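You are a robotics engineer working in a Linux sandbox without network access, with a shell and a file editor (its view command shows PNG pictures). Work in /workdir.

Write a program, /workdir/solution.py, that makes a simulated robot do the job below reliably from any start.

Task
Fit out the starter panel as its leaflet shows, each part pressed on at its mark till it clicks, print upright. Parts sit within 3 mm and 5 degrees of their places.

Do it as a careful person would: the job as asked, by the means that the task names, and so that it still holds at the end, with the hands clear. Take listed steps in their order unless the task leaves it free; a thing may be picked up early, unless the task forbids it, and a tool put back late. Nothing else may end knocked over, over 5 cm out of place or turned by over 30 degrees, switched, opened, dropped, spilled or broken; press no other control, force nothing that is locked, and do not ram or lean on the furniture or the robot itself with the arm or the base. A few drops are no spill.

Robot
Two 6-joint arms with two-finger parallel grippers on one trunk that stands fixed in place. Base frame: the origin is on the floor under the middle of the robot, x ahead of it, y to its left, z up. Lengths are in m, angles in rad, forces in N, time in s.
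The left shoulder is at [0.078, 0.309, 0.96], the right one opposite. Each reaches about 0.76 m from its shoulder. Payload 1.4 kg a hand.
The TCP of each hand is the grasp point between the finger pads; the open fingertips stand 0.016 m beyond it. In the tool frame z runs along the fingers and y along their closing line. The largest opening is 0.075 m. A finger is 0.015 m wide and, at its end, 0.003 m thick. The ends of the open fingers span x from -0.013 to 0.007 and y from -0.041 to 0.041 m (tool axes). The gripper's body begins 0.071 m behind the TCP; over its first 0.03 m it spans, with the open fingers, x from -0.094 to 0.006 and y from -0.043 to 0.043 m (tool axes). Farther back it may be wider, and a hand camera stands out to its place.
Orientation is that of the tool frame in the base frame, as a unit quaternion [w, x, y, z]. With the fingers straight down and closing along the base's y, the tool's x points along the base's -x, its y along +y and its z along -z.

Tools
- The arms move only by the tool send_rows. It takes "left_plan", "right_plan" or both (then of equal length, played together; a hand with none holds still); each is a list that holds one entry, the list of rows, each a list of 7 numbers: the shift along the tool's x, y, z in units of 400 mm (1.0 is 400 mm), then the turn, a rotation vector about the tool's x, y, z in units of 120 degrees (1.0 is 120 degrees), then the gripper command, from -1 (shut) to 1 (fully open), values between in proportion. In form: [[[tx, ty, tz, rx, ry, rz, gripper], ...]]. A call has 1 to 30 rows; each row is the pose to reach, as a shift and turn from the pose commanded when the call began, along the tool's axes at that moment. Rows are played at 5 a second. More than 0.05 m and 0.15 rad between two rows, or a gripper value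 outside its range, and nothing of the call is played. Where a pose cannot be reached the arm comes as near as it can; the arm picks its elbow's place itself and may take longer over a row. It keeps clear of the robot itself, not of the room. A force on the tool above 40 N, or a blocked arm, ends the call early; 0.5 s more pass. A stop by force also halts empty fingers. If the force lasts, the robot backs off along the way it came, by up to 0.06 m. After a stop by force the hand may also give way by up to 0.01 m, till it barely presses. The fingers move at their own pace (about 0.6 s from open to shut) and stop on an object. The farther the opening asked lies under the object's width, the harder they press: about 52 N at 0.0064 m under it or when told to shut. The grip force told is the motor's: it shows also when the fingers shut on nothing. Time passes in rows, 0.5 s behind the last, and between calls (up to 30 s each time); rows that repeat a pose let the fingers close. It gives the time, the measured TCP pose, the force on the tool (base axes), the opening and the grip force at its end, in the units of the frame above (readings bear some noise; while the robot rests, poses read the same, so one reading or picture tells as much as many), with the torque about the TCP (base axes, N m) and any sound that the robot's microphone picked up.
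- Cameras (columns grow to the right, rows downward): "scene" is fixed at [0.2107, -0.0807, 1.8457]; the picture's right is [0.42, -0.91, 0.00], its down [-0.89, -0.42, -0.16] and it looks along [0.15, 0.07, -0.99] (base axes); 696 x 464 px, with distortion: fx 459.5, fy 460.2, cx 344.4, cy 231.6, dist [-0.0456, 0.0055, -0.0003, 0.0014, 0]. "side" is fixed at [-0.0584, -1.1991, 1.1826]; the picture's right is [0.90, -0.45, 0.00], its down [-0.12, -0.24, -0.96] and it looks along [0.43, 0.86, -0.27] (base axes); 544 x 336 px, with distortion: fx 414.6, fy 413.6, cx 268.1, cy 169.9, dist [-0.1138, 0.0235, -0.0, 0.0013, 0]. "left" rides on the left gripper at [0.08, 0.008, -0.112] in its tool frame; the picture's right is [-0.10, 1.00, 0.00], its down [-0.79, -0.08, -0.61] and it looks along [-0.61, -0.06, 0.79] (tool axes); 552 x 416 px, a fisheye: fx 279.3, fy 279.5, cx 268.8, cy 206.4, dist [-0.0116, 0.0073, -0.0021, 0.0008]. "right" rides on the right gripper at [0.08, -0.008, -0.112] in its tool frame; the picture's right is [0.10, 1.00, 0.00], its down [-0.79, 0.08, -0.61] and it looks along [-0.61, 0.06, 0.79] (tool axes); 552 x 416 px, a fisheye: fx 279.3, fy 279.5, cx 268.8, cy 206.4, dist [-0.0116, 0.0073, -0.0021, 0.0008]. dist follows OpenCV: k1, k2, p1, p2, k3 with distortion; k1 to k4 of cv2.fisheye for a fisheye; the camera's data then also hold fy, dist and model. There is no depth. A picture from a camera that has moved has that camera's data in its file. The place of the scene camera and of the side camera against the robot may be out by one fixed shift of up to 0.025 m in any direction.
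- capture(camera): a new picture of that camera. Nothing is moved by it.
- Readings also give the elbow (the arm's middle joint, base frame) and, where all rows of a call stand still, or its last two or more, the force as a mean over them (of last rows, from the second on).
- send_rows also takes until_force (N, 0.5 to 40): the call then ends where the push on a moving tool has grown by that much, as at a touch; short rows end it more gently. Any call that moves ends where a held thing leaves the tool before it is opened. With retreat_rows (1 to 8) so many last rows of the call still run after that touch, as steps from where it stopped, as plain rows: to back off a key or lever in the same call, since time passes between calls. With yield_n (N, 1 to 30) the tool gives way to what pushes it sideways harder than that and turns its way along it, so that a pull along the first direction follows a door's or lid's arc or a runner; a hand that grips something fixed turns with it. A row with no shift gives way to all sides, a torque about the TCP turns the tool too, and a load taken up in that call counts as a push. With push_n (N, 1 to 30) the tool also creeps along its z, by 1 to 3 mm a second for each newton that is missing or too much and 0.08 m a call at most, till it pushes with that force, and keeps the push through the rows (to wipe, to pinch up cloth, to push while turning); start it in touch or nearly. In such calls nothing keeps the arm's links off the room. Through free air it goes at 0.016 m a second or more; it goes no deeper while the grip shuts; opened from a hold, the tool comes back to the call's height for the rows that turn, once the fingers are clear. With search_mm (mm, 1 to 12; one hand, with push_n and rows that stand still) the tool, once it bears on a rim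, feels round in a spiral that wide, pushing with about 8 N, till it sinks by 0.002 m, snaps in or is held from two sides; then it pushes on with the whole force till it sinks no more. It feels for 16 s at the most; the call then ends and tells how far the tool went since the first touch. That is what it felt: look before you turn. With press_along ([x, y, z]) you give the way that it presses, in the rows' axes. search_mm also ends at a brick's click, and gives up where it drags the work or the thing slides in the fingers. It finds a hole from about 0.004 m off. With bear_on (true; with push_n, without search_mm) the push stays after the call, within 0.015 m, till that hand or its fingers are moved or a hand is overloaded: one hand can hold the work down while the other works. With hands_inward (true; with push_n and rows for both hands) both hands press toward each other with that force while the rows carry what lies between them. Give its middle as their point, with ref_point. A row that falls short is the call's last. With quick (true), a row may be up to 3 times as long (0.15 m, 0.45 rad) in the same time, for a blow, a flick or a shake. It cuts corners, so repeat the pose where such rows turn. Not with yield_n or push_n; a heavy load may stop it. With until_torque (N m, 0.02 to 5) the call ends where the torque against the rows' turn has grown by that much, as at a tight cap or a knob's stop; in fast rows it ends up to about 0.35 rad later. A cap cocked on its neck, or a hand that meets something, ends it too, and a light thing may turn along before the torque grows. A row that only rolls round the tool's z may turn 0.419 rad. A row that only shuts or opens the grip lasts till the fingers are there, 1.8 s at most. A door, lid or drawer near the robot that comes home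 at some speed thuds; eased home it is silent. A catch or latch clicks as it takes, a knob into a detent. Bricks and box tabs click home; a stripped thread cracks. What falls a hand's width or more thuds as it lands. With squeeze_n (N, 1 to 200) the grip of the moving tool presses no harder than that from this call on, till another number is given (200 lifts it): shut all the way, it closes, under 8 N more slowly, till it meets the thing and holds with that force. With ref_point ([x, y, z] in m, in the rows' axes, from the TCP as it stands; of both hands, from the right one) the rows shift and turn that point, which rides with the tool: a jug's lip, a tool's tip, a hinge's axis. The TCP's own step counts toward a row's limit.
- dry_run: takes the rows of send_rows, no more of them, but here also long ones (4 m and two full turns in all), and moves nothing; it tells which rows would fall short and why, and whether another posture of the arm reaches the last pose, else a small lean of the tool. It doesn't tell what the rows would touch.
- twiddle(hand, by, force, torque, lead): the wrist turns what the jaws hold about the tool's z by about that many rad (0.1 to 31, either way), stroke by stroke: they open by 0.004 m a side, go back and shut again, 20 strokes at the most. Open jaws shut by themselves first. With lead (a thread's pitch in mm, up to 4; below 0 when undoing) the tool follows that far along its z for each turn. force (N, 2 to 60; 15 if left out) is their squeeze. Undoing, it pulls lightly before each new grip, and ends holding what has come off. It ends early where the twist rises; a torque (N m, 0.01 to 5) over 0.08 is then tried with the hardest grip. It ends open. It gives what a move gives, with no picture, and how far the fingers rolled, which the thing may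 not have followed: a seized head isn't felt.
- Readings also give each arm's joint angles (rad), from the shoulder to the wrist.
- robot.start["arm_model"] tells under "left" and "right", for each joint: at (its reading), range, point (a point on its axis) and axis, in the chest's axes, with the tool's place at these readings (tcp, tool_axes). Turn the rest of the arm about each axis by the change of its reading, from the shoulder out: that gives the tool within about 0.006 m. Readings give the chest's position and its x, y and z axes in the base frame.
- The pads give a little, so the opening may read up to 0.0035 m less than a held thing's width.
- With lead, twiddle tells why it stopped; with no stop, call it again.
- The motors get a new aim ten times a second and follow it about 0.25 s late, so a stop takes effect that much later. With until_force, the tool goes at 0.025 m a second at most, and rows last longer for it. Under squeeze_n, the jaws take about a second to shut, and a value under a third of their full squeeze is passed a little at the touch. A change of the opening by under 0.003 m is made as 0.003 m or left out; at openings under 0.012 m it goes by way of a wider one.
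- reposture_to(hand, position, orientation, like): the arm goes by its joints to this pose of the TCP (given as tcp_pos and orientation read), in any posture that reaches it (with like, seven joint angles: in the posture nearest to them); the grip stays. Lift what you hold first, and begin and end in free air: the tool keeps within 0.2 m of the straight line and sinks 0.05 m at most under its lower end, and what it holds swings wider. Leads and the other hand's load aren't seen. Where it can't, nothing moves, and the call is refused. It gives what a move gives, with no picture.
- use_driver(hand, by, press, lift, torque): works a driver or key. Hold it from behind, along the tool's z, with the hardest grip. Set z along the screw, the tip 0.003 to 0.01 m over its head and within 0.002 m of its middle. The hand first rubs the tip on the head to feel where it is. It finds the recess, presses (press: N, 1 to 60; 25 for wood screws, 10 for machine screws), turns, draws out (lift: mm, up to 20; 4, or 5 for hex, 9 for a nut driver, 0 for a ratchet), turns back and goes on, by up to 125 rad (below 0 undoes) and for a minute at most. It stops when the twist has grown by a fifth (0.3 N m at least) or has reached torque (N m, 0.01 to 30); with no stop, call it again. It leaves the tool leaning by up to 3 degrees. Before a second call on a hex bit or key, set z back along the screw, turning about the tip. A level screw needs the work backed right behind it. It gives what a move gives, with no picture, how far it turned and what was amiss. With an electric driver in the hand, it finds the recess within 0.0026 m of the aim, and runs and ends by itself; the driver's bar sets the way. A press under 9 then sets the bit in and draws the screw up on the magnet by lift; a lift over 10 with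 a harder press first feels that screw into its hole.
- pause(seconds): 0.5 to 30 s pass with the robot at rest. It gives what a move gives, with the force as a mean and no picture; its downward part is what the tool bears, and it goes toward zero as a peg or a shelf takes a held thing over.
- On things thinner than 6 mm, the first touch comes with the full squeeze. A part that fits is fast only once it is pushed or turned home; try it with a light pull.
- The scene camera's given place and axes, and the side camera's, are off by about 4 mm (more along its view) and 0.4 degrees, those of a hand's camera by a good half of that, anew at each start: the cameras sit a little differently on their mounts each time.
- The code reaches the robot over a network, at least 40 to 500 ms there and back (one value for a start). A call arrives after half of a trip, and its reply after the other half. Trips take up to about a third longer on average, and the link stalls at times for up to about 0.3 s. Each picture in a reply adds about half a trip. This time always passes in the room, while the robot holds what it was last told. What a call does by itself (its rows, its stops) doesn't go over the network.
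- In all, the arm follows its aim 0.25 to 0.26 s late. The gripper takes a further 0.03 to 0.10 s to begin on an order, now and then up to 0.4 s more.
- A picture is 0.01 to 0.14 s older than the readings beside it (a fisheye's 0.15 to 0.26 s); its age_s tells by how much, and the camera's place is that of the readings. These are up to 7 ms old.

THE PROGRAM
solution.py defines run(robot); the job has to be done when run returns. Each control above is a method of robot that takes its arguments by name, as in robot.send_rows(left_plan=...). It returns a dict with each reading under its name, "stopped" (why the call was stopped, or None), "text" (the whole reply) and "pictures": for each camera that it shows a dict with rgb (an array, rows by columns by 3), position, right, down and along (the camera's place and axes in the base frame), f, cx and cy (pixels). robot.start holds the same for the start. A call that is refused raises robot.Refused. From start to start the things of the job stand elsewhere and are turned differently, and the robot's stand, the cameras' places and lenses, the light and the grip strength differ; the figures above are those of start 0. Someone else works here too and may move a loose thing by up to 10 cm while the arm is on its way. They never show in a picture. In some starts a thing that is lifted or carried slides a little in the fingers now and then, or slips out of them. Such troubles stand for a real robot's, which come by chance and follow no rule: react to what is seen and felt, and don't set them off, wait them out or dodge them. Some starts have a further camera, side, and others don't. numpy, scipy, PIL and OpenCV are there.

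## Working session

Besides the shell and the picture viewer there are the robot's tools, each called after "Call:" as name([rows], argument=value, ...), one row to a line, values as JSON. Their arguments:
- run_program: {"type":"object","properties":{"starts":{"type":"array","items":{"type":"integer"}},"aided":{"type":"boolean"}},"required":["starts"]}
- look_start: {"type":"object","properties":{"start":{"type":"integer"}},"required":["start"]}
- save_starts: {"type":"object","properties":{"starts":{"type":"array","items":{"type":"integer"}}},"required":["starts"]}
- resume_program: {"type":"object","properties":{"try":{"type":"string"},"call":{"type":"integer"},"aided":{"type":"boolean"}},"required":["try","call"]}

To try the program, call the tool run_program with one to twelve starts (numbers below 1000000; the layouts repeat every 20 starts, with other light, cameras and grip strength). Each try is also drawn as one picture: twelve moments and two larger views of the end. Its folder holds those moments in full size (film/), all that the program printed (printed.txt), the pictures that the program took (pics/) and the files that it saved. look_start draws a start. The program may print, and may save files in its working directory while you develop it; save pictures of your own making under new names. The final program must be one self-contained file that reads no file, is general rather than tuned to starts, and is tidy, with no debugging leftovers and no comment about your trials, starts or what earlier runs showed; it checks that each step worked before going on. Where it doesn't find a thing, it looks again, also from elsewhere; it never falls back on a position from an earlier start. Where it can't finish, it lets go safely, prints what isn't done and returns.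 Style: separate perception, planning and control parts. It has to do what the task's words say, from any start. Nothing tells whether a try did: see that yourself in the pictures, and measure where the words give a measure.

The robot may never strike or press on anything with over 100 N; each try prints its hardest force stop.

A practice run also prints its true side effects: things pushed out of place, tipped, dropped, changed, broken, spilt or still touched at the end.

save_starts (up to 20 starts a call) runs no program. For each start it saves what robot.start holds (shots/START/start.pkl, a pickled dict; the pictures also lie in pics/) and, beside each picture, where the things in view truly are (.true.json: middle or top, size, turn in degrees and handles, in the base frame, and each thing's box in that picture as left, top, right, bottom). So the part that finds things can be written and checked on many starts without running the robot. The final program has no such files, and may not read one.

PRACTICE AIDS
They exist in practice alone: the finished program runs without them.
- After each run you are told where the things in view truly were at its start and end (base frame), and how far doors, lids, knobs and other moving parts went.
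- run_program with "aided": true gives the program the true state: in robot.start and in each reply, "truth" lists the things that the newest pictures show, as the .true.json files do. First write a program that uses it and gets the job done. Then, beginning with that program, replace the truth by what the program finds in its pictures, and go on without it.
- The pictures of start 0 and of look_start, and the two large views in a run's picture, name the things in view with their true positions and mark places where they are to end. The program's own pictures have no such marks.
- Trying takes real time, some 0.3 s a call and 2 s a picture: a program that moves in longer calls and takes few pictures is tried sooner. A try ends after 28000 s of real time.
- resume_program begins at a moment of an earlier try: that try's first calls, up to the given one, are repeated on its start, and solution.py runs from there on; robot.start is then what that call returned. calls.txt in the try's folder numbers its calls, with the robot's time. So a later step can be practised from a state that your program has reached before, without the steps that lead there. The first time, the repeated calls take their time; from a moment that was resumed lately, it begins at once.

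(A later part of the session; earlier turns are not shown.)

```bash
cd /workdir && cat src/d_robot.py src/e_vision.py
```

```text
# =============================================================================
# The robot's kinematics and hull, in its own base frame.  All take batches.
# =============================================================================

JOINT_LOW = np.array([-2.583, -1.536, 0.5, -1.536, 0.035, -2.059])
JOINT_HIGH = np.array([3.019, 2.059, 2.9, 1.536, 3.107, 2.059])
JOINT_STIFFNESS = np.array([80.0, 80, 80, 10, 10, 10])
PARKED = np.array([-0.6, 0.05, 1.6, 1.3, 1.57, 0.0])
FULL_GAP = 0.075
SHOULDER_BEAM = Shape([box("black", (-80, 160), 900, (830, 885))], spacing=1)


def spin(axis, angles):
    """Rotations about the x (0), y (1) or z (2) axis."""
    R = np.zeros(np.shape(angles) + (3, 3))
    a, b = (axis + 1) % 3, (axis + 2) % 3
    R[..., axis, axis] = 1
    R[..., a, a] = R[..., b, b] = np.cos(angles)
    R[..., b, a] = np.sin(angles)
    R[..., a, b] = -R[..., b, a]
    return R


class Kinematics:
    """A yaw joint, three pitch joints, a side swing and a roll."""

    OFFSET, UPPER_ARM, FOREARM, FOREARM_BEND, WRIST = 0.02, 0.264, 0.25224, 0.24017, 0.074
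    TCP = np.array([0.044, 0, 0.1664])

    def __init__(self, hand):
        self.sign = 1 if hand == "right" else -1
        self.foot = np.array([0.06, -0.3 * self.sign, 0.96])

    def chain(self, q):
        """The tool's pose, and a point on the axis and the axis of each joint."""
        q = np.moveaxis(np.asarray(q, float), -1, 0)
        yaw = spin(2, self.sign * q[0])
        shoulder = self.foot + self.OFFSET * yaw[..., 0]
        elbow = shoulder + self.UPPER_ARM * (yaw @ spin(1, q[1]))[..., 2]
        wrist = elbow + self.FOREARM * (yaw @ spin(1, q[1] + q[2] - self.FOREARM_BEND))[..., 2]
        pitched = yaw @ spin(1, q[1] + q[2] + q[3])
        swing = wrist + self.WRIST * pitched[..., 2]
        R = pitched @ spin(0, self.sign * (q[4] - np.pi / 2)) @ spin(2, self.sign * q[5])
        T = np.zeros(R.shape[:-2] + (4, 4))
        T[..., :3, :3], T[..., :3, 3], T[..., 3, 3] = R, swing + R @ self.TCP, 1
        points = np.stack([self.foot + 0 * shoulder, shoulder, elbow, wrist, swing, swing], -2)
        axes = np.stack([self.sign * yaw[..., 2]] + [yaw[..., 1]] * 3
                        + [self.sign * pitched[..., 0], self.sign * R[..., 2]], -2)
        return T, points, axes

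    def forward(self, q):
        return self.chain(q)[0]

    def backward(self, T):
        """Joint angles for tool poses; they lie outside the joints' ranges where a pose is out of reach."""
        R = T[..., :3, :3]
        x, y, z = np.moveaxis(T[..., :3, 3] - R @ self.TCP - self.foot, -1, 0)
        yaw = np.arctan2(y, x)
        R = spin(2, -yaw) @ R
        pitch = np.arctan2(R[..., 0, 2], R[..., 2, 2]) % (2 * np.pi)
        swing = np.arcsin(np.clip(-R[..., 1, 2], -1, 1))
        roll = np.arctan2(R[..., 1, 0], R[..., 1, 1])
        out, up = np.hypot(x, y) - self.OFFSET - self.WRIST * np.sin(pitch), z - self.WRIST * np.cos(pitch)
        a, b = self.UPPER_ARM, self.FOREARM
        bend = np.arccos(np.clip((out ** 2 + up ** 2 - a ** 2 - b ** 2) / (2 * a * b), -1, 1))
        lean = np.arctan2(out, up) - np.arctan2(b * np.sin(bend), a + b * np.cos(bend))
        elbow = bend + self.FOREARM_BEND
        return np.stack([self.sign * yaw, lean, elbow, pitch - lean - elbow,
                         np.pi / 2 + self.sign * swing, self.sign * roll], -1)

    def jacobian(self, q, point):
        """Velocity of a point (given in the tool frame) and the tool's spin, for each joint."""
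        T, points, axes = self.chain(q)
        lever = (T[..., :3, :3] @ point + T[..., :3, 3])[..., None, :] - points
        return np.swapaxes(np.concatenate([np.cross(axes, lever), axes], -1), -1, -2)

    def weight_torques(self, q):
        """Roughly the torque (N m) that the arm's own weight puts on each joint."""
        T, points, axes = self.chain(q)
        hand = T[..., :3, :3] @ (-0.044, 0, -0.09) + T[..., :3, 3]
        torques = 0
        for place, weight, joints in ((hand, 10, 6), (points[..., 3, :], 13, 3), (points[..., 2, :], 12, 2)):
            torques = torques - weight * np.cross(axes, place[..., None, :] - points)[..., 2] * (np.arange(6) < joints)
        return torques

    def link_spheres(self, q):
        """Centres and radii of spheres round the wrist and the forearm."""
        _, points, axes = self.chain(q)
        elbow, wrist, swing = (points[..., k, :] for k in (2, 3, 4))
        centres = [swing - 0.04 * self.sign * axes[..., 4, :], wrist, 0.75 * wrist + 0.25 * elbow, (wrist + elbow) / 2]
        return np.stack(centres, -2), np.array([0.04, 0.045, 0.045, 0.045])


def joint_slack(q):
    """How far (rad) the joints are from the nearest end of their ranges."""
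    return np.minimum(q - JOINT_LOW, JOINT_HIGH - q).min(-1)


# A finger in sections, from its tip up: tool z, its span in tool x and its thickness (mm).
FINGER_SECTIONS = np.array([(16, -5, 6, 3), (-11, -31, 6, 6.4), (-32, -52, 6, 15.5), (-46, -94, 6, 22), (-64, -94, 6, 24)])


def finger_corners(side, gap):
    """The corners of each stretch of one finger, in the tool frame."""
    rings = np.array([[(x, side * (gap / MM / 2 + y), z) for x in (back, front) for y in (0, thickness)]
                      for z, back, front, thickness in FINGER_SECTIONS]) * MM
    return [np.vstack(pair) for pair in zip(rings, rings[1:])]


def hand_spheres():
    """Spheres that fill the shut hand: centres, radii, and the finger (-1, 1, or 0 for none) each moves with."""
    spheres = [(x, y, -74, 13, 0) for x in (-83, -57, -31, -5) for y in (-33, -11, 11, 33)]
    spheres += [(-44, 0, z, 34, 0) for z in (-110, -138, -166)] + [(84, 0, -117, 22, 0), (35, 0, -112, 10, 0)]
    for z in (14.5, 9, 2, -6, -15, -26, -38, -53):
        back, front, thickness = (np.interp(-z, -FINGER_SECTIONS[:, 0], FINGER_SECTIONS[:, k]) for k in (1, 2, 3))
        radius = thickness / 2
        count = int(np.ceil((front - back - thickness) / max(7, 1.3 * radius))) + 1
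        spheres += [(x, side * radius, z, radius, side)
                    for x in np.linspace(back + 1.4 * radius, front - radius, count) for side in SIDES]
    spheres = np.array(spheres, float)
    return spheres[:, :3] * MM, spheres[:, 3] * MM, spheres[:, 4]


HAND_CENTRES, HAND_RADII, HAND_SIDES = hand_spheres()


# =============================================================================
# Perception: pictures, and fitting the models' edges to them
# =============================================================================

class View:
    """One picture with its lens, its camera's pose in the world and its usable pixels."""

    def __init__(self, picture, T):
        self.rgb = np.asarray(picture["rgb"], np.float32)
        self.T = T
        self.fisheye = picture.get("model") == "fisheye"
        self.focal = np.array([picture["f"], picture.get("fy", picture["f"])])
        self.centre = np.array([picture["cx"], picture["cy"]])
        self.dist = np.array(picture.get("dist", np.zeros(5)), float)
        self.usable = np.zeros(self.rgb.shape[:2], np.uint8)
        self.usable[2:-2, 2:-2] = 1
        if self.fisheye:
            rows, columns = np.indices(self.usable.shape)
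            self.usable[np.hypot(columns - self.centre[0], rows - self.centre[1]) > 0.97 * self.focal[0]] = 0

    @property
    def eye(self):
        return self.T[:3, 3]

    def project(self, points):
        x, y, z = np.moveaxis((points - self.eye) @ self.T[:3, :3], -1, 0)
        k = self.dist
        if self.fisheye:
            r = np.hypot(x, y) + 1e-12
            t = np.minimum(np.arctan2(r, z), 1.6)
            s = t * t
            scale = t * (1 + s * (k[0] + s * (k[1] + s * (k[2] + s * k[3])))) / r
            u, v = x * scale, y * scale
        else:
            z = np.maximum(z, 0.5 * np.hypot(x, y) + 1e-9)
            x, y = x / z, y / z
            s = x * x + y * y
            scale = 1 + s * (k[0] + s * (k[1] + s * k[4]))
            u = x * scale + 2 * k[2] * x * y + k[3] * (s + 2 * x * x)
            v = y * scale + k[2] * (s + 2 * y * y) + 2 * k[3] * x * y
        return np.stack([u, v], -1) * self.focal + self.centre

    def rays(self, pixels):
        K = np.array([[self.focal[0], 0, self.centre[0]], [0, self.focal[1], self.centre[1]], [0, 0, 1]])
        undistort = cv2.fisheye.undistortPoints if self.fisheye else cv2.undistortPoints
        flat = undistort(np.array(pixels, float).reshape(-1, 1, 2), K, self.dist)[:, 0]
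        return unit(np.c_[flat, np.ones(len(flat))]) @ self.T[:3, :3].T

    def sees(self, points):
        return lookup(self.usable, self.project(points)) > 0

    def block(self, corners, margin=2):
        """Rule out the pixels that a convex solid with these corners covers."""
        share = np.linspace(0, 1, 7)[:, None, None, None]
        pixels = self.project((corners[:, None] * share + corners[None] * (1 - share)).reshape(-1, 3))
        hull = cv2.convexHull(pixels.round().astype(np.int32))
        cv2.fillConvexPoly(self.usable, hull, 0)
        cv2.polylines(self.usable, [hull], True, 0, 2 * margin)

    def block_hand(self, tool, gap):
        for side in SIDES:
            for corners in finger_corners(side, gap):
                self.block(apply(tool, corners))
        self.block(apply(tool, np.where(CORNER_SIGNS, (7, 65, -62), (-94, -65, -140)) * MM))


def lookup(image, pixels):
    """Nearest-pixel values; places beyond the picture read its border."""
    columns = np.clip(pixels[..., 0] + 0.5, 0, image.shape[1] - 1).astype(int)
    rows = np.clip(pixels[..., 1] + 0.5, 0, image.shape[0] - 1).astype(int)
    return image[rows, columns]


class Outline:
    """The edge samples of some bodies that one view shows, and the contrast due at each."""

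    STEP = 0.5

    def __init__(self, view, bodies, others):
        self.view = view
        points = np.vstack([apply(b.T, b.shape.edge_points) for b in bodies])
        tangents = np.vstack([b.shape.edge_tangents @ b.T[:3, :3].T for b in bodies])
        printed = np.concatenate([b.shape.edge_printed for b in bodies])
        everything = list(bodies) + list(others)
        reach = np.linalg.norm(points - view.eye, axis=1)
        rays = (points - view.eye) / reach[:, None]
        across = np.cross(rays, tangents)
        length = np.linalg.norm(across, axis=1)
        keep = np.flatnonzero(view.sees(points) & (length > 0.25))
        keep = keep[cast(everything, view.eye, rays[keep], True)[0] > reach[keep] - 1.2 * MM]
        self.points, self.tangents, self.printed = points[keep], tangents[keep], printed[keep]
        aside = unit(across[keep]) * 1.3 / view.focal[0]
        (_, before, _), (_, after, _) = (cast(everything, view.eye, unit(rays[keep] + s * aside)) for s in (-1, 1))
        known = (np.minimum(before, after) >= 0) & (np.maximum(before, after) != PAINT["unknown"])
        contrast = np.log((PAINT_RGB[after] + 15) / (PAINT_RGB[before] + 15)) * known[:, None]
        brightness = contrast.mean(1)
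        hue = contrast - brightness[:, None]
        self.brighter = np.sign(brightness) * (np.abs(brightness) > 0.75)
        self.hue = unit(hue) * (np.linalg.norm(hue, axis=1, keepdims=True) > 0.2)
        self.weight = length[keep] * np.where((before != after) | self.printed, 1.0, 0.5)

    def measure(self, G, frame, reach):
        """With the bodies moved by G: how each sample shifts across its edge (pixels) for a twist
        about `frame`, and the edge strength (0 to 1) in steps across it, up to `reach` pixels."""
        view = self.view
        points, tangents = apply(G, self.points), self.tangents @ G[:3, :3].T
        across = unit(np.cross(points - view.eye, tangents))
        pixels, ahead, beside = view.project(np.array([points, points + 1e-4 * tangents, points + 1e-4 * across]))
        along = unit(ahead - pixels)
        normal = along[:, ::-1] * (1, -1)
        gain = ((beside - pixels) * normal).sum(1, keepdims=True) / 1e-4
        normal = normal * np.sign(gain)
        push = (np.abs(gain) * across) @ frame[:3, :3]
        jacobian = np.c_[push, np.cross(apply(inverse(frame), points), push)]

        offsets = np.arange(-reach - 3, reach + 3.01, self.STEP)
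        grid = pixels[:, None] + normal[:, None] * offsets[:, None]
        profile = sum(cv2.remap(view.rgb, (grid + k * along[:, None]).astype(np.float32), None, cv2.INTER_LINEAR)
                      for k in (-1.2, 0, 1.2)) / 3
        taps = np.arange(-4, 5)
        kernel = taps * np.exp(-taps ** 2 / 5.0)
        slope = cv2.filter2D(profile, -1, (kernel / (kernel @ taps) / self.STEP)[None])
        slope /= cv2.blur(profile, (25, 1), borderType=cv2.BORDER_REPLICATE) + 15
        brightness = slope.mean(2)
        wrong_way = brightness * self.brighter[:, None] < 0
        strength = np.abs(brightness) * np.where(wrong_way, 0.15, 1.0)
        hue_change = np.einsum("nkc,nc->nk", slope, self.hue)
        strength = np.maximum(strength * np.where(self.hue.any(1), 0.5, 1.0)[:, None] + 1.2 * hue_change, 0)
        if self.printed.any():
            level = cv2.GaussianBlur(profile[self.printed].mean(2), (5, 1), 1.0) + 15
            rims = np.roll(level, 4, 1), np.roll(level, -4, 1)
            strength[self.printed] = np.maximum((rims[0] + rims[1] - np.abs(rims[0] - rims[1]) / 2) / 2 / level - 1, 0)
        strength = strength * lookup(view.usable, grid)
        return jacobian, (strength / (strength + 0.06))[:, 6:-6]

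    @classmethod
    def peaks(cls, strength, spread):
        """Offset and height of the most likely edge along each profile."""
        offsets = (np.arange(strength.shape[1]) - strength.shape[1] // 2)[1:-1] * cls.STEP
        left, middle, right = strength[:, :-2], strength[:, 1:-1], strength[:, 2:]
        crest = (middle >= left) & (middle > right)
        best = (middle ** 2 * crest * np.exp(-0.5 * (offsets / spread) ** 2)).argmax(1)
        left, middle, right, crest = (a[np.arange(len(best)), best] for a in (left, middle, right, crest))
        fraction = np.clip(0.5 * (left - right) / (left - 2 * middle + right - 1e-9), -1, 1)
        return offsets[best] + cls.STEP * fraction, middle * crest


class Fit:
    """Moves bodies as one till their edges lie on those in the views.

    `doubt` is how far they may be out, as the deviations or the covariance of a twist about `frame`.
    Afterwards G is the motion in the world, `match` the share of the edges that were found and
    `information` what the edges tell about the twist."""

    def __init__(self, views, bodies, others, frame, doubt):
        self.frame = frame
        self.root = np.diag(doubt) if np.ndim(doubt) == 1 else np.linalg.cholesky(doubt)
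        self.prior = np.linalg.inv(self.root @ self.root.T)
        self.twist, self.information = np.zeros(6), np.zeros((6, 6))
        self.match = self.support = 0.0
        for searching in (True, False):
            moved = [Body(b.shape, self.G @ b.T) for b in bodies]
            self.traced_at = self.G
            self.outlines = [o for o in (Outline(v, moved, others) for v in views) if len(o.points) > 5]
            if not self.outlines:
                return
            self.weight = np.concatenate([o.weight for o in self.outlines])
            if searching:
                self._search()
            for spread in (3.0, 2.0) if searching else (1.5, 1.0):
                self._refine(spread)

    @property
    def G(self):
        return self.frame @ from_twist(self.twist) @ inverse(self.frame)

    @property
    def covariance(self):
        return np.linalg.inv(self.information + self.prior)

    def _measure(self, reach):
        results = [o.measure(self.G @ inverse(self.traced_at), self.frame, reach) for o in self.outlines]
        return np.vstack([r[0] for r in results]), np.vstack([r[1] for r in results])

    def _search(self):
        """Random search over the whole range of doubt, so that nearby wrong edges don't trap the fit."""
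        doubt = np.percentile(np.linalg.norm(self._measure(1)[0] @ self.root, axis=1), 80)
        if doubt < 1:
            return
        reach = int(min(2.5 * doubt + 2, 36))
        jacobian, strength = self._measure(reach)
        pick = slice(None, None, len(jacobian) // 300 + 1)
        jacobian, strength, weight = jacobian[pick] @ self.root, strength[pick], self.weight[pick]
        random = np.random.default_rng(0)
        best = np.zeros((1, 6))
        for scale in (1.0, 0.5, 0.25, 0.12):
            blur = max(0.6, 0.3 * scale * min(doubt, 12)) / Outline.STEP
            soft = cv2.dilate(strength.astype(np.float32) ** 2, np.ones((1, 2 * int(blur / 2) + 1)))
            soft = cv2.GaussianBlur(soft, (6 * int(blur) + 1, 1), blur)
            soft[:, [0, -1]] = 0
            trials = np.vstack([best, best[random.integers(len(best), size=500)] + scale * random.normal(size=(500, 6))])
            index = np.clip((trials @ jacobian.T + reach) / Outline.STEP + 0.5, 0, soft.shape[1] - 1).astype(int)
            score = soft[np.arange(len(soft)), index] @ weight / weight.sum() - 0.003 * (trials ** 2).sum(1)
            best = trials[np.argsort(-score)[:10]]
        self.twist = self.root @ best[0]

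    def _refine(self, spread):
        jacobian, strength = self._measure(int(2 * spread + 1))
        offsets, height = Outline.peaks(strength, spread)
        trust = self.weight * np.clip((height - 0.12) / 0.3, 0, 1)
        noise = 0.4 ** 2 * max(3.0, trust.sum() / 60)
        step = np.zeros(6)
        for _ in range(4):
            weight = trust / (1 + ((offsets - jacobian @ step) / (0.6 * spread)) ** 2) ** 2 / noise
            self.information = jacobian.T @ (weight[:, None] * jacobian)
            step = self.covariance @ (jacobian.T @ (weight * offsets) - self.prior @ self.twist)
        self.twist = to_twist(from_twist(step) @ from_twist(self.twist))
        self.support = trust @ np.exp(-0.5 * ((offsets - jacobian @ step) / 0.7) ** 2)
        self.match = self.support / self.weight.sum()
```

```bash
cd /workdir && cat src/f_calibration.py src/g_finding.py
```

```text
# =============================================================================
# Perception: where the panel is, and where the arms truly are
# =============================================================================

def camera_pose(picture):
    return pose(turn(rotvec(np.c_[picture["right"], picture["down"], picture["along"]])), picture["position"])


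def contrast_maps(rgb, usable, cell):
    """Local contrast in brightness and in warmth of colour, for a map with cells of this size."""
    level = np.log(rgb.astype(np.float32) + 15)
    usable = usable.astype(np.float32)
    maps = []
    for values, reach in ((0.6 * level.mean(2), 0.02), (level[..., 0] - level[..., 2], 0.05)):
        mean = cv2.GaussianBlur(values * usable, (0, 0), reach / cell)
        mean /= cv2.GaussianBlur(usable, (0, 0), reach / cell) + 1e-6
        maps.append(np.clip(values - mean, -0.3, 0.3) * usable)
    return np.dstack(maps)


def search_panel(view, reach, heights, yaws, cell=6 * MM):
    """Where the panel on its board matches a view best, by the pattern seen from above: (score, pose)."""
    def grid(half):
        return np.dstack(np.meshgrid(np.arange(-half, half + 1), np.arange(-half, half + 1), [0])) * cell

    half, slack = int(0.42 / cell), int(reach / cell)
    eye = 100 * Z
    paints = cast([PANEL, BOARD, TABLE], eye, unit(grid(half).reshape(-1, 3) - eye))[1]
    pattern = PAINT_RGB[paints].reshape(2 * half + 1, -1, 3)
    pattern = contrast_maps(pattern, np.ones(pattern.shape[:2]), cell)
    best = (0.0, pose())
    for height in heights:
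        pixels = view.project(grid(half + slack) + height * Z).astype(np.float32)
        usable = lookup(view.usable, pixels)
        seen = contrast_maps(cv2.remap(cv2.blur(view.rgb, (3, 3)), pixels, None, cv2.INTER_LINEAR), usable, cell)
        for yaw in yaws:
            turned = cv2.warpAffine(pattern, cv2.getRotationMatrix2D((half, half), -float(yaw), 1), pattern.shape[:2])
            _, score, _, place = cv2.minMaxLoc(cv2.matchTemplate(seen, turned, cv2.TM_CCORR) / (turned ** 2).sum())
            if score > best[0]:
                best = (score, pose(about(Z, yaw), (*(np.array(place) - slack) * cell, height)))
    return best


def find_fingertips(views, mount):
    """Where the open fingers' tips are in the camera's frame: they are dark in all of the views."""
    view = views[0]
    silhouette = np.percentile([v.rgb.max(2) for v in views], 85, axis=0)
    pixels = []
    for tip in Calibration.FINGERTIPS:
        u, v = view.project(apply(view.T @ inverse(mount), tip)).round().astype(int)
        window = cv2.resize(silhouette[v - 20:v + 20, u - 20:u + 20], None, fx=4, fy=4)
        _, labels = cv2.connectedComponents((window < np.percentile(window, [3, 70]).mean()).astype(np.uint8))
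        rows, columns = np.nonzero(labels == np.bincount(labels[-1], minlength=2)[1:].argmax() + 1)
        end = rows < rows.min() + 16
        pixels.append((np.array([columns[end].mean(), rows[end].mean()]) - 81.5) / 4 + (u, v))
    to_tool = mount[:3, :3] @ view.T[:3, :3].T
    rays = view.rays(pixels) @ to_tool.T
    rays /= rays[:, 2:]
    tips = mount[:3, 3] + rays * np.ptp(Calibration.FINGERTIPS[:, 1]) / np.ptp(rays[:, 1])
    if np.abs(tips - Calibration.FINGERTIPS).max() < 9 * MM:
        return apply(inverse(mount), tips)
    return None


class Calibration:
    """Learns from sightings of the panel how an arm's joint readings place its hand in the world.

    The unknowns, six of each: the robot's place, the joints' zeros, the camera's seat on the hand, the
    joints' sag under weight and their play."""

    SIGMA = np.array([0.02, 0.02, 0.02, 0.005, 0.008, 0.02] + [0.015, 0.012, 0.012, 0.04, 0.03, 0.045]
                     + [0.003] * 3 + [0.005] * 3 + [1e-4, 0.001, 0.0015, 0.01, 0.008, 0.008] + [0.003] * 6)
    NOISE = np.diag([0.8 * MM] * 3 + [0.003] * 3) ** 2
    FINGERTIPS = np.array([(5, -39, 15.5), (5, 39, 15.5)]) * MM

    def __init__(self, kinematics, base, mount):
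        self.kinematics, self.first_base, self.first_mount = kinematics, base, mount
        self.base, self.mount = base, mount
        self.values, self.covariance = np.zeros(30), np.diag(self.SIGMA ** 2)
        self.sightings, self.fingertips = [], None

    def _loads(self, q, drift):
        torques = self.kinematics.weight_torques(q)
        resting = np.tanh(torques / 0.08)
        return torques, resting - (1 - np.abs(resting)) * drift

    def true_angles(self, q, drift=0):
        """`drift` tells for each joint (-1 to 1) which way it last moved."""
        torques, play = self._loads(q, drift)
        return q + self.values[6:12] + self.values[18:24] * torques + self.values[24:] * play

    def tool(self, q, drift=0):
        return self.base @ self.kinematics.forward(self.true_angles(q, drift))

    def joints(self, T):
        """The readings at which the tool has these poses in the world."""
        q = self.kinematics.backward(inverse(self.base) @ T)
        return 2 * q - self.true_angles(q)

    def _sensitivity(self, q, drift):
        """Camera poses for a batch of readings, and their twists (own axes) for a change of each unknown."""
        cameras = self.tool(q, drift) @ self.mount
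        to_camera = np.zeros((len(q), 6, 6))
        to_camera[:, :3, :3] = to_camera[:, 3:, 3:] = np.swapaxes(cameras[:, :3, :3], 1, 2)
        by_base = np.tile(np.eye(6), (len(q), 1, 1))
        by_mount = by_base.copy()
        by_base[:, :3, 3:] = np.cross(cameras[:, None, :3, 3], np.eye(3))
        by_joint = self.kinematics.jacobian(self.true_angles(q, drift), self.mount[:3, 3])
        by_joint = to_camera @ np.kron(np.eye(2), self.base[:3, :3]) @ by_joint
        torques, play = self._loads(q, drift)
        return cameras, np.concatenate(
            [to_camera @ by_base, by_joint, by_mount, by_joint * torques[:, None], by_joint * play[:, None]], 2)

    def doubt(self, q):
        """Covariance of the camera's pose at these readings, as a twist in its own axes."""
        slopes = self._sensitivity(q[None], 0)[1][0]
        return slopes @ self.covariance @ slopes.T + self.NOISE

    def learn(self, q, drift, camera, information):
        """Take in one measured camera pose, with what the picture told about it."""
        self.sightings.append((q, drift, camera, np.linalg.solve(np.eye(6) + information @ self.NOISE, information)))
        self.solve()

    def solve(self):
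        q, drift, seen, weights = (np.array(column) for column in zip(*self.sightings))
        for round_ in range(4):
            cameras, slopes = self._sensitivity(q, drift)
            errors = np.linalg.inv(cameras) @ seen
            errors = np.c_[errors[:, :3, 3], rotvec(errors[:, :3, :3])]
            misfit = np.einsum("ni,nij,nj->n", errors, weights, errors) * (round_ > 0)
            weighted = np.swapaxes(slopes, 1, 2) @ (weights / (1 + misfit / 12)[:, None, None])
            normal = (weighted @ slopes).sum(0) + np.diag(self.SIGMA ** -2)
            pull = np.einsum("nij,nj->i", weighted, errors) - self.values / self.SIGMA ** 2
            if self.fingertips is not None:
                for tip, due in zip(self.fingertips, apply(inverse(self.mount), self.FINGERTIPS)):
                    slope = np.c_[np.eye(3), np.cross(tip, np.eye(3))] / (0.5 * MM)
                    normal[12:18, 12:18] += slope.T @ slope
                    pull[12:18] += slope.T @ (due - tip) / (0.5 * MM)
            self.covariance = np.linalg.inv(normal)
            self.values = self.values + self.covariance @ pull
            self.base = from_twist(self.values[:6]) @ self.first_base
            self.mount = self.first_mount @ from_twist(self.values[12:18])


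# =============================================================================
# Perception: finding the loose parts
# =============================================================================

def tone(rgb):
    """Brightness, warmth and greenness, on a logarithmic scale."""
    return np.log(rgb + np.float32(15)) @ np.float32([[1 / 3, 1, -0.5], [1 / 3, 0, 1], [1 / 3, -1, -0.5]])


def likeness(tones, paints):
    """How well (0 to 1) tones pass for these paints, in light or shade."""
    due = tone(PAINT_RGB[paints]).astype(np.float32)
    error = tones - due
    leeway = 0.11 + 0.25 * np.hypot(due[..., 1], due[..., 2])
    return np.exp(-0.5 * ((error[..., 0] / 0.42) ** 2 + (error[..., 1] ** 2 + 3 * error[..., 2] ** 2) / leeway ** 2))


def colour_cast(view, bodies):
    """What the light and the camera add to a view's tones, judged by the board and the table round it."""
    pixels = np.argwhere(view.usable[::12, ::12])[:, ::-1] * 12
    rays = view.rays(pixels)
    depth, paints, _ = cast(bodies, view.eye, rays)
    near = BOARD.distance(view.eye + np.minimum(depth, 9)[:, None] * rays) < 0.05
    keep = near & np.isin(paints, [PAINT["wood"], PAINT["table"]])
    if keep.sum() < 10:
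        return np.zeros(3, np.float32)
    return np.median(tone(lookup(view.rgb, pixels[keep])) - tone(PAINT_RGB[paints[keep]]), 0).astype(np.float32)


def vantage(view, points):
    """How good a view is of these points: near, and from above."""
    offsets = view.eye - points
    return np.maximum(offsets[..., 2], 0) ** 4 / (offsets ** 2).sum(-1) ** 3


def ground_height(points):
    """The height of the board or the table under points, rounded off at the board's edge."""
    outside = (np.abs(points - BOARD.middle) - BOARD.shape.size / 2)[..., :2].max(-1)
    return np.interp(outside, (-0.01, 0.03), (BOARD_Z, TABLE_Z))


class Sweep:
    """The level edges and the tones that several views agree on, at each point of a block over the ground."""

    CELL, BORDER, DIRECTIONS = 3 * MM, 34, 12

    def __init__(self, views, low, high, taken, height=0.085):
        x, y = (np.arange(a, b, self.CELL) for a, b in zip(low[:2], high[:2]))
        self.ground = np.dstack(np.meshgrid(x, y, [0.0]))
        self.ground[..., 2] = ground_height(self.ground)
        self.layers = np.zeros((int(height / self.CELL) + 1, len(y), len(x), 6), np.float32)
        for view in views:
            self._add(view)
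        self.layers[..., :5] /= self.layers[..., 5:] + 0.3
        self.maps, self.taken = {}, taken

    def _add(self, view):
        left, top, width, height = cv2.boundingRect(((vantage(view, self.ground) > 1.5) & view.sees(self.ground)).astype(np.uint8))
        if min(width, height) < 8:
            return
        window = np.s_[top:top + height, left:left + width]
        tones = tone(view.rgb) - view.cast
        usable = cv2.erode(view.usable, np.ones((5, 5)))
        for index, layer in enumerate(self.layers):
            points = self.ground[window] + index * self.CELL * Z
            pixels = view.project(points).astype(np.float32)
            flat = cv2.remap(tones, cv2.resize(pixels, None, fx=2, fy=2), None, cv2.INTER_LINEAR)
            dx, dy = (cv2.Sobel(flat, -1, k, 1 - k, scale=0.25) for k in (1, 0))
            xx, yy, xy = (cv2.GaussianBlur(cv2.resize(product @ np.float32([1, 1, 2]), (width, height)), (3, 3), 0.55)
                          for product in (dx * dx, dy * dy, dx * dy))
            energy = xx + yy + 0.02
            values = np.dstack([(yy - xx) / energy, -2 * xy / energy, cv2.resize(flat, (width, height)), np.ones_like(xx)])
            layer[window] += values * (vantage(view, points) * lookup(usable, pixels))[..., None]

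    def _map(self, level, feature):
        """How plainly (0 to 255) one level shows an edge in some direction or, for higher numbers, a paint."""
        if (level, feature) not in self.maps:
            layer = self.layers[min(level, len(self.layers) - 1)]
            if feature < self.DIRECTIONS:
                angle = 2 * np.pi * feature / self.DIRECTIONS
                values = np.clip(layer[..., 0] * np.cos(angle) + layer[..., 1] * np.sin(angle), 0, 1)
            else:
                values = likeness(layer[..., 2:5] * (1 + 0.3 / (layer[..., 5:] + 1e-6)), feature - self.DIRECTIONS)
            self.maps[level, feature] = np.pad((255 * values).astype(np.uint8), self.BORDER)
        return self.maps[level, feature]

    def _mean(self, points, features):
        rows, columns = self.ground.shape[:2]
        total = np.zeros((rows, columns), np.uint16)
        cells = (points / self.CELL).round().astype(int) + (self.BORDER, self.BORDER, 0)
        for (x, y, level), feature in zip(cells.tolist(), features.tolist()):
            total += self._map(level, feature)[y:y + rows, x:x + columns]
        return total * np.float32(1 / 255 / len(points))

    @staticmethod
    def _top_view(body):
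        """The edges (points, headings) and the faces (points, paints) that a body shows from above."""
        shape, R = body.shape, body.T[:3, :3]
        up = np.tile(R[2], (len(shape.edge_points), 1))
        tangents = shape.edge_tangents @ R.T
        free = [np.isinf(shape.cast(shape.edge_points + np.array([x, y, 5]) @ R * 0.2 * MM, up, True)[0])
                for x in SIDES for y in SIDES]
        edges = np.flatnonzero(np.all(free, 0) & (np.abs(tangents[:, 2]) < 0.75))
        spots = np.random.default_rng(0).uniform(body.corners.min(0) + 2 * MM, body.corners.max(0) - 2 * MM, (80, 3))
        rays = unit(spots - 10 * Z)
        depth, paints, _ = cast([body], 10 * Z, rays)
        faces = np.flatnonzero((paints >= 0) & (paints != PAINT["unknown"]))[:24]
        edges = edges[::len(edges) // 56 + 1]
        return (apply(body.T, shape.edge_points[edges]), np.arctan2(tangents[edges, 1], tangents[edges, 0]),
                10 * Z + depth[faces, None] * rays[faces], paints[faces])

    def candidates(self, shape, attitude, count, lift=0.0):
        """The likeliest poses, with their scores, of a shape that rests in this attitude, at any heading."""
        body = Body(shape, pose(attitude, -attitude @ shape.middle))
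        body.T[2, 3] += lift - body.corners[:, 2].min()
        edges, headings, faces, paints = self._top_view(body)
        yaws = np.linspace(0, 360, 4 * int(0.8 * np.hypot(*edges.T[:2]).max() / self.CELL + 2), endpoint=False)
        scores = []
        for yaw in yaws:
            R = about(Z, yaw)
            directions = ((headings + np.radians(yaw)) / np.pi * self.DIRECTIONS).round().astype(int) % self.DIRECTIONS
            scores.append(self._mean(edges @ R.T, directions) * np.sqrt(self._mean(faces @ R.T, paints + self.DIRECTIONS)))
        free = room(self.ground[..., None, :] + body.middle, 0, self.taken) > min(shape.size.min() / 2, 0.012) - 2 * MM
        scores, found = np.array(scores) * free, []
        for _ in range(count):
            index, row, column = np.unravel_index(scores.argmax(), scores.shape)
            found.append((scores[index, row, column], pose(about(Z, yaws[index]), self.ground[row, column]) @ body.T))
            alike = np.abs((yaws - yaws[index] + 180) % 360 - 180) < 40
            scores[alike, max(row - 6, 0):row + 7, max(column - 6, 0):column + 7] = 0
        return found


def best_views(views, body, count):
    merit = [vantage(view, body.middle) * view.sees(body.corners).mean() ** 3 for view in views]
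    return [views[index] for index in np.argsort(merit)[::-1][:count] if merit[index] > 0.15 * max(merit)]


def pixels_on(view, body, count):
    """A grid of about so many usable pixels, over the body's place in a view."""
    corners = view.project(body.corners)
    u, v = (np.linspace(a, b, int(count ** 0.5)) for a, b in zip(corners.min(0), corners.max(0)))
    pixels = np.dstack(np.meshgrid(u, v)).reshape(-1, 2)
    return pixels[lookup(view.usable, pixels) > 0]


def paint_match(views, body, others):
    """How well (0 to 1) the views show a body's paints where they are due."""
    scores = [[0.0]]
    for view in views:
        pixels = pixels_on(view, body, 300)
        if len(pixels):
            _, paints, owner = cast([body] + others, view.eye, view.rays(pixels))
            mine = (owner == 0) & (paints != PAINT["unknown"])
            scores.append(likeness(tone(lookup(view.rgb, pixels[mine])) - view.cast, paints[mine]))
    return np.concatenate(scores).mean()


def facing_evidence(views, part, others):
    """Above zero where the views show the part as posed rather than turned half round."""
    evidence = 0.0
    for view in views:
        pixels = pixels_on(view, part, 9000)
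        if len(pixels) < 100:
            continue
        rays = view.rays(pixels)
        posed, turned = (cast([Body(part.kind.printed, T)] + others, view.eye, rays)[1]
                         for T in (part.T, part.T @ HALF_TURN))
        differ = (posed != turned) & (np.minimum(posed, turned) >= 0)
        area = len(np.unique(pixels[differ].round(), axis=0))
        if area < 20:
            continue
        seen = tone(cv2.remap(view.rgb, pixels[None, differ].astype(np.float32), None, cv2.INTER_LINEAR)[0]) - view.cast
        misfits = []
        for paints in (posed[differ], turned[differ]):
            error = seen - tone(PAINT_RGB[paints])
            misfits.append(error[:, 0].var() + (error[:, 1:] ** 2 @ (1, 3)).mean() + 0.01)
        evidence += np.log(misfits[1] / misfits[0]) * min(area / 150, 1)
    return evidence


def orient(views, part, others):
    """Turn a part's pose half round if that is how the views show it."""
    if not part.kind.symmetric:
        part.facing += facing_evidence(views, part, others)
        if part.facing < 0:
            part.T, part.facing = part.T @ HALF_TURN, -part.facing


def nearby(body, others, reach=0.1):
    return [other for other in others if other is not body and other.distance(body.middle) < body.shape.radius + reach]


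def overlap(body, others):
    """How deep a body lies in the others; below zero, how far it is from them."""
    points = apply(body.T, np.vstack([body.shape.edge_points, 0.7 * body.shape.edge_points + 0.3 * body.shape.middle]))
    return -min([other.distance(points).min() for other in nearby(body, others, 0.02)] + [0.02])


def verify(views, part, others, doubt=1.0):
    """Fit a part that is about right to its best views; gives how well (0 to 1) they bear it out."""
    views, others = best_views(views, part, 4), nearby(part, others)
    for scale in (doubt, 0.4):
        fit = Fit(views, [part], others, shift(part.middle), scale * np.array([2 * MM, 2 * MM, 3 * MM, 0.1, 0.1, 0.07]))
        part.T = fit.G @ part.T
        if fit.match < 0.3:
            break
    afloat = max(abs(overlap(part, others)) - 2.5 * MM, 0)
    return fit.match * paint_match(views, part, others) ** 0.5 * np.exp(-afloat / (10 * MM))


def find_parts(views, kinds, known, low, high, attitudes, lifts=(0.0,), least=0.36):
    """Search a stretch of the table for one part of each listed kind, beside the bodies already known."""
    sweep = Sweep(views, low, high, [body for body in known if body not in (BOARD, TABLE)], 0.085 + max(lifts))
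    trials = []
    for kind in dict.fromkeys(kinds):
        count = 2 * kinds.count(kind) + 3
        candidates = [candidate for attitude in attitudes(kind) for lift in lifts
                      for candidate in sweep.candidates(kind.shape, attitude, count, lift)]
        for _, T in sorted(candidates, key=lambda candidate: -candidate[0])[:count + len(candidates) // 12]:
            part = Part(kind, T)
            trials.append((verify(views, part, known), part))
    found = []
    find_parts.trials = trials
    for merit, part in sorted(trials, key=lambda trial: -trial[0]):
        wanted = sum(other.kind is part.kind for other in found) < kinds.count(part.kind)
        if merit > least and wanted and max(overlap(part, found), overlap(part, known) - 2 * MM) < 3 * MM:
            found.append(part)
    for part in found:
        orient(best_views(views, part, 6), part, nearby(part, known + found))
        part.merit = verify(views, part, known + found, 0.4)
    return found


def usual_attitudes(kind):
    """Standing, and lying on a side."""
    return [np.eye(3), about(Y, 90), about(Y, -90)][:1 if kind is COVER else 2 if kind.symmetric else 3] + (
        [about(X, 90)] if kind is RELAY else [])


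def find_leaflet(views):
    guesses = [Body(LEAFLET, pose(about(X, -30), (x, y, TABLE_Z + 6 * MM)))
               for x in (-0.12, -0.06, 0, 0.06, 0.12) for y in (0.18, 0.23, 0.28)]
    views = sorted(views, key=lambda view: -view.sees(apply(guesses[7].T, LEAFLET.edge_points)).mean())[:8]
    best = (0.5, None)
    for body in guesses:
        for scale in (1, 0.3):
            fit = Fit(views, [body], [TABLE], shift(body.T[:3, 3]), scale * np.array([0.02, 0.015, 0.002, 0.01, 0.005, 0.08]))
            body.T = fit.G @ body.T
        if fit.match > best[0]:
            best = (fit.match, body)
    return best[1]
```

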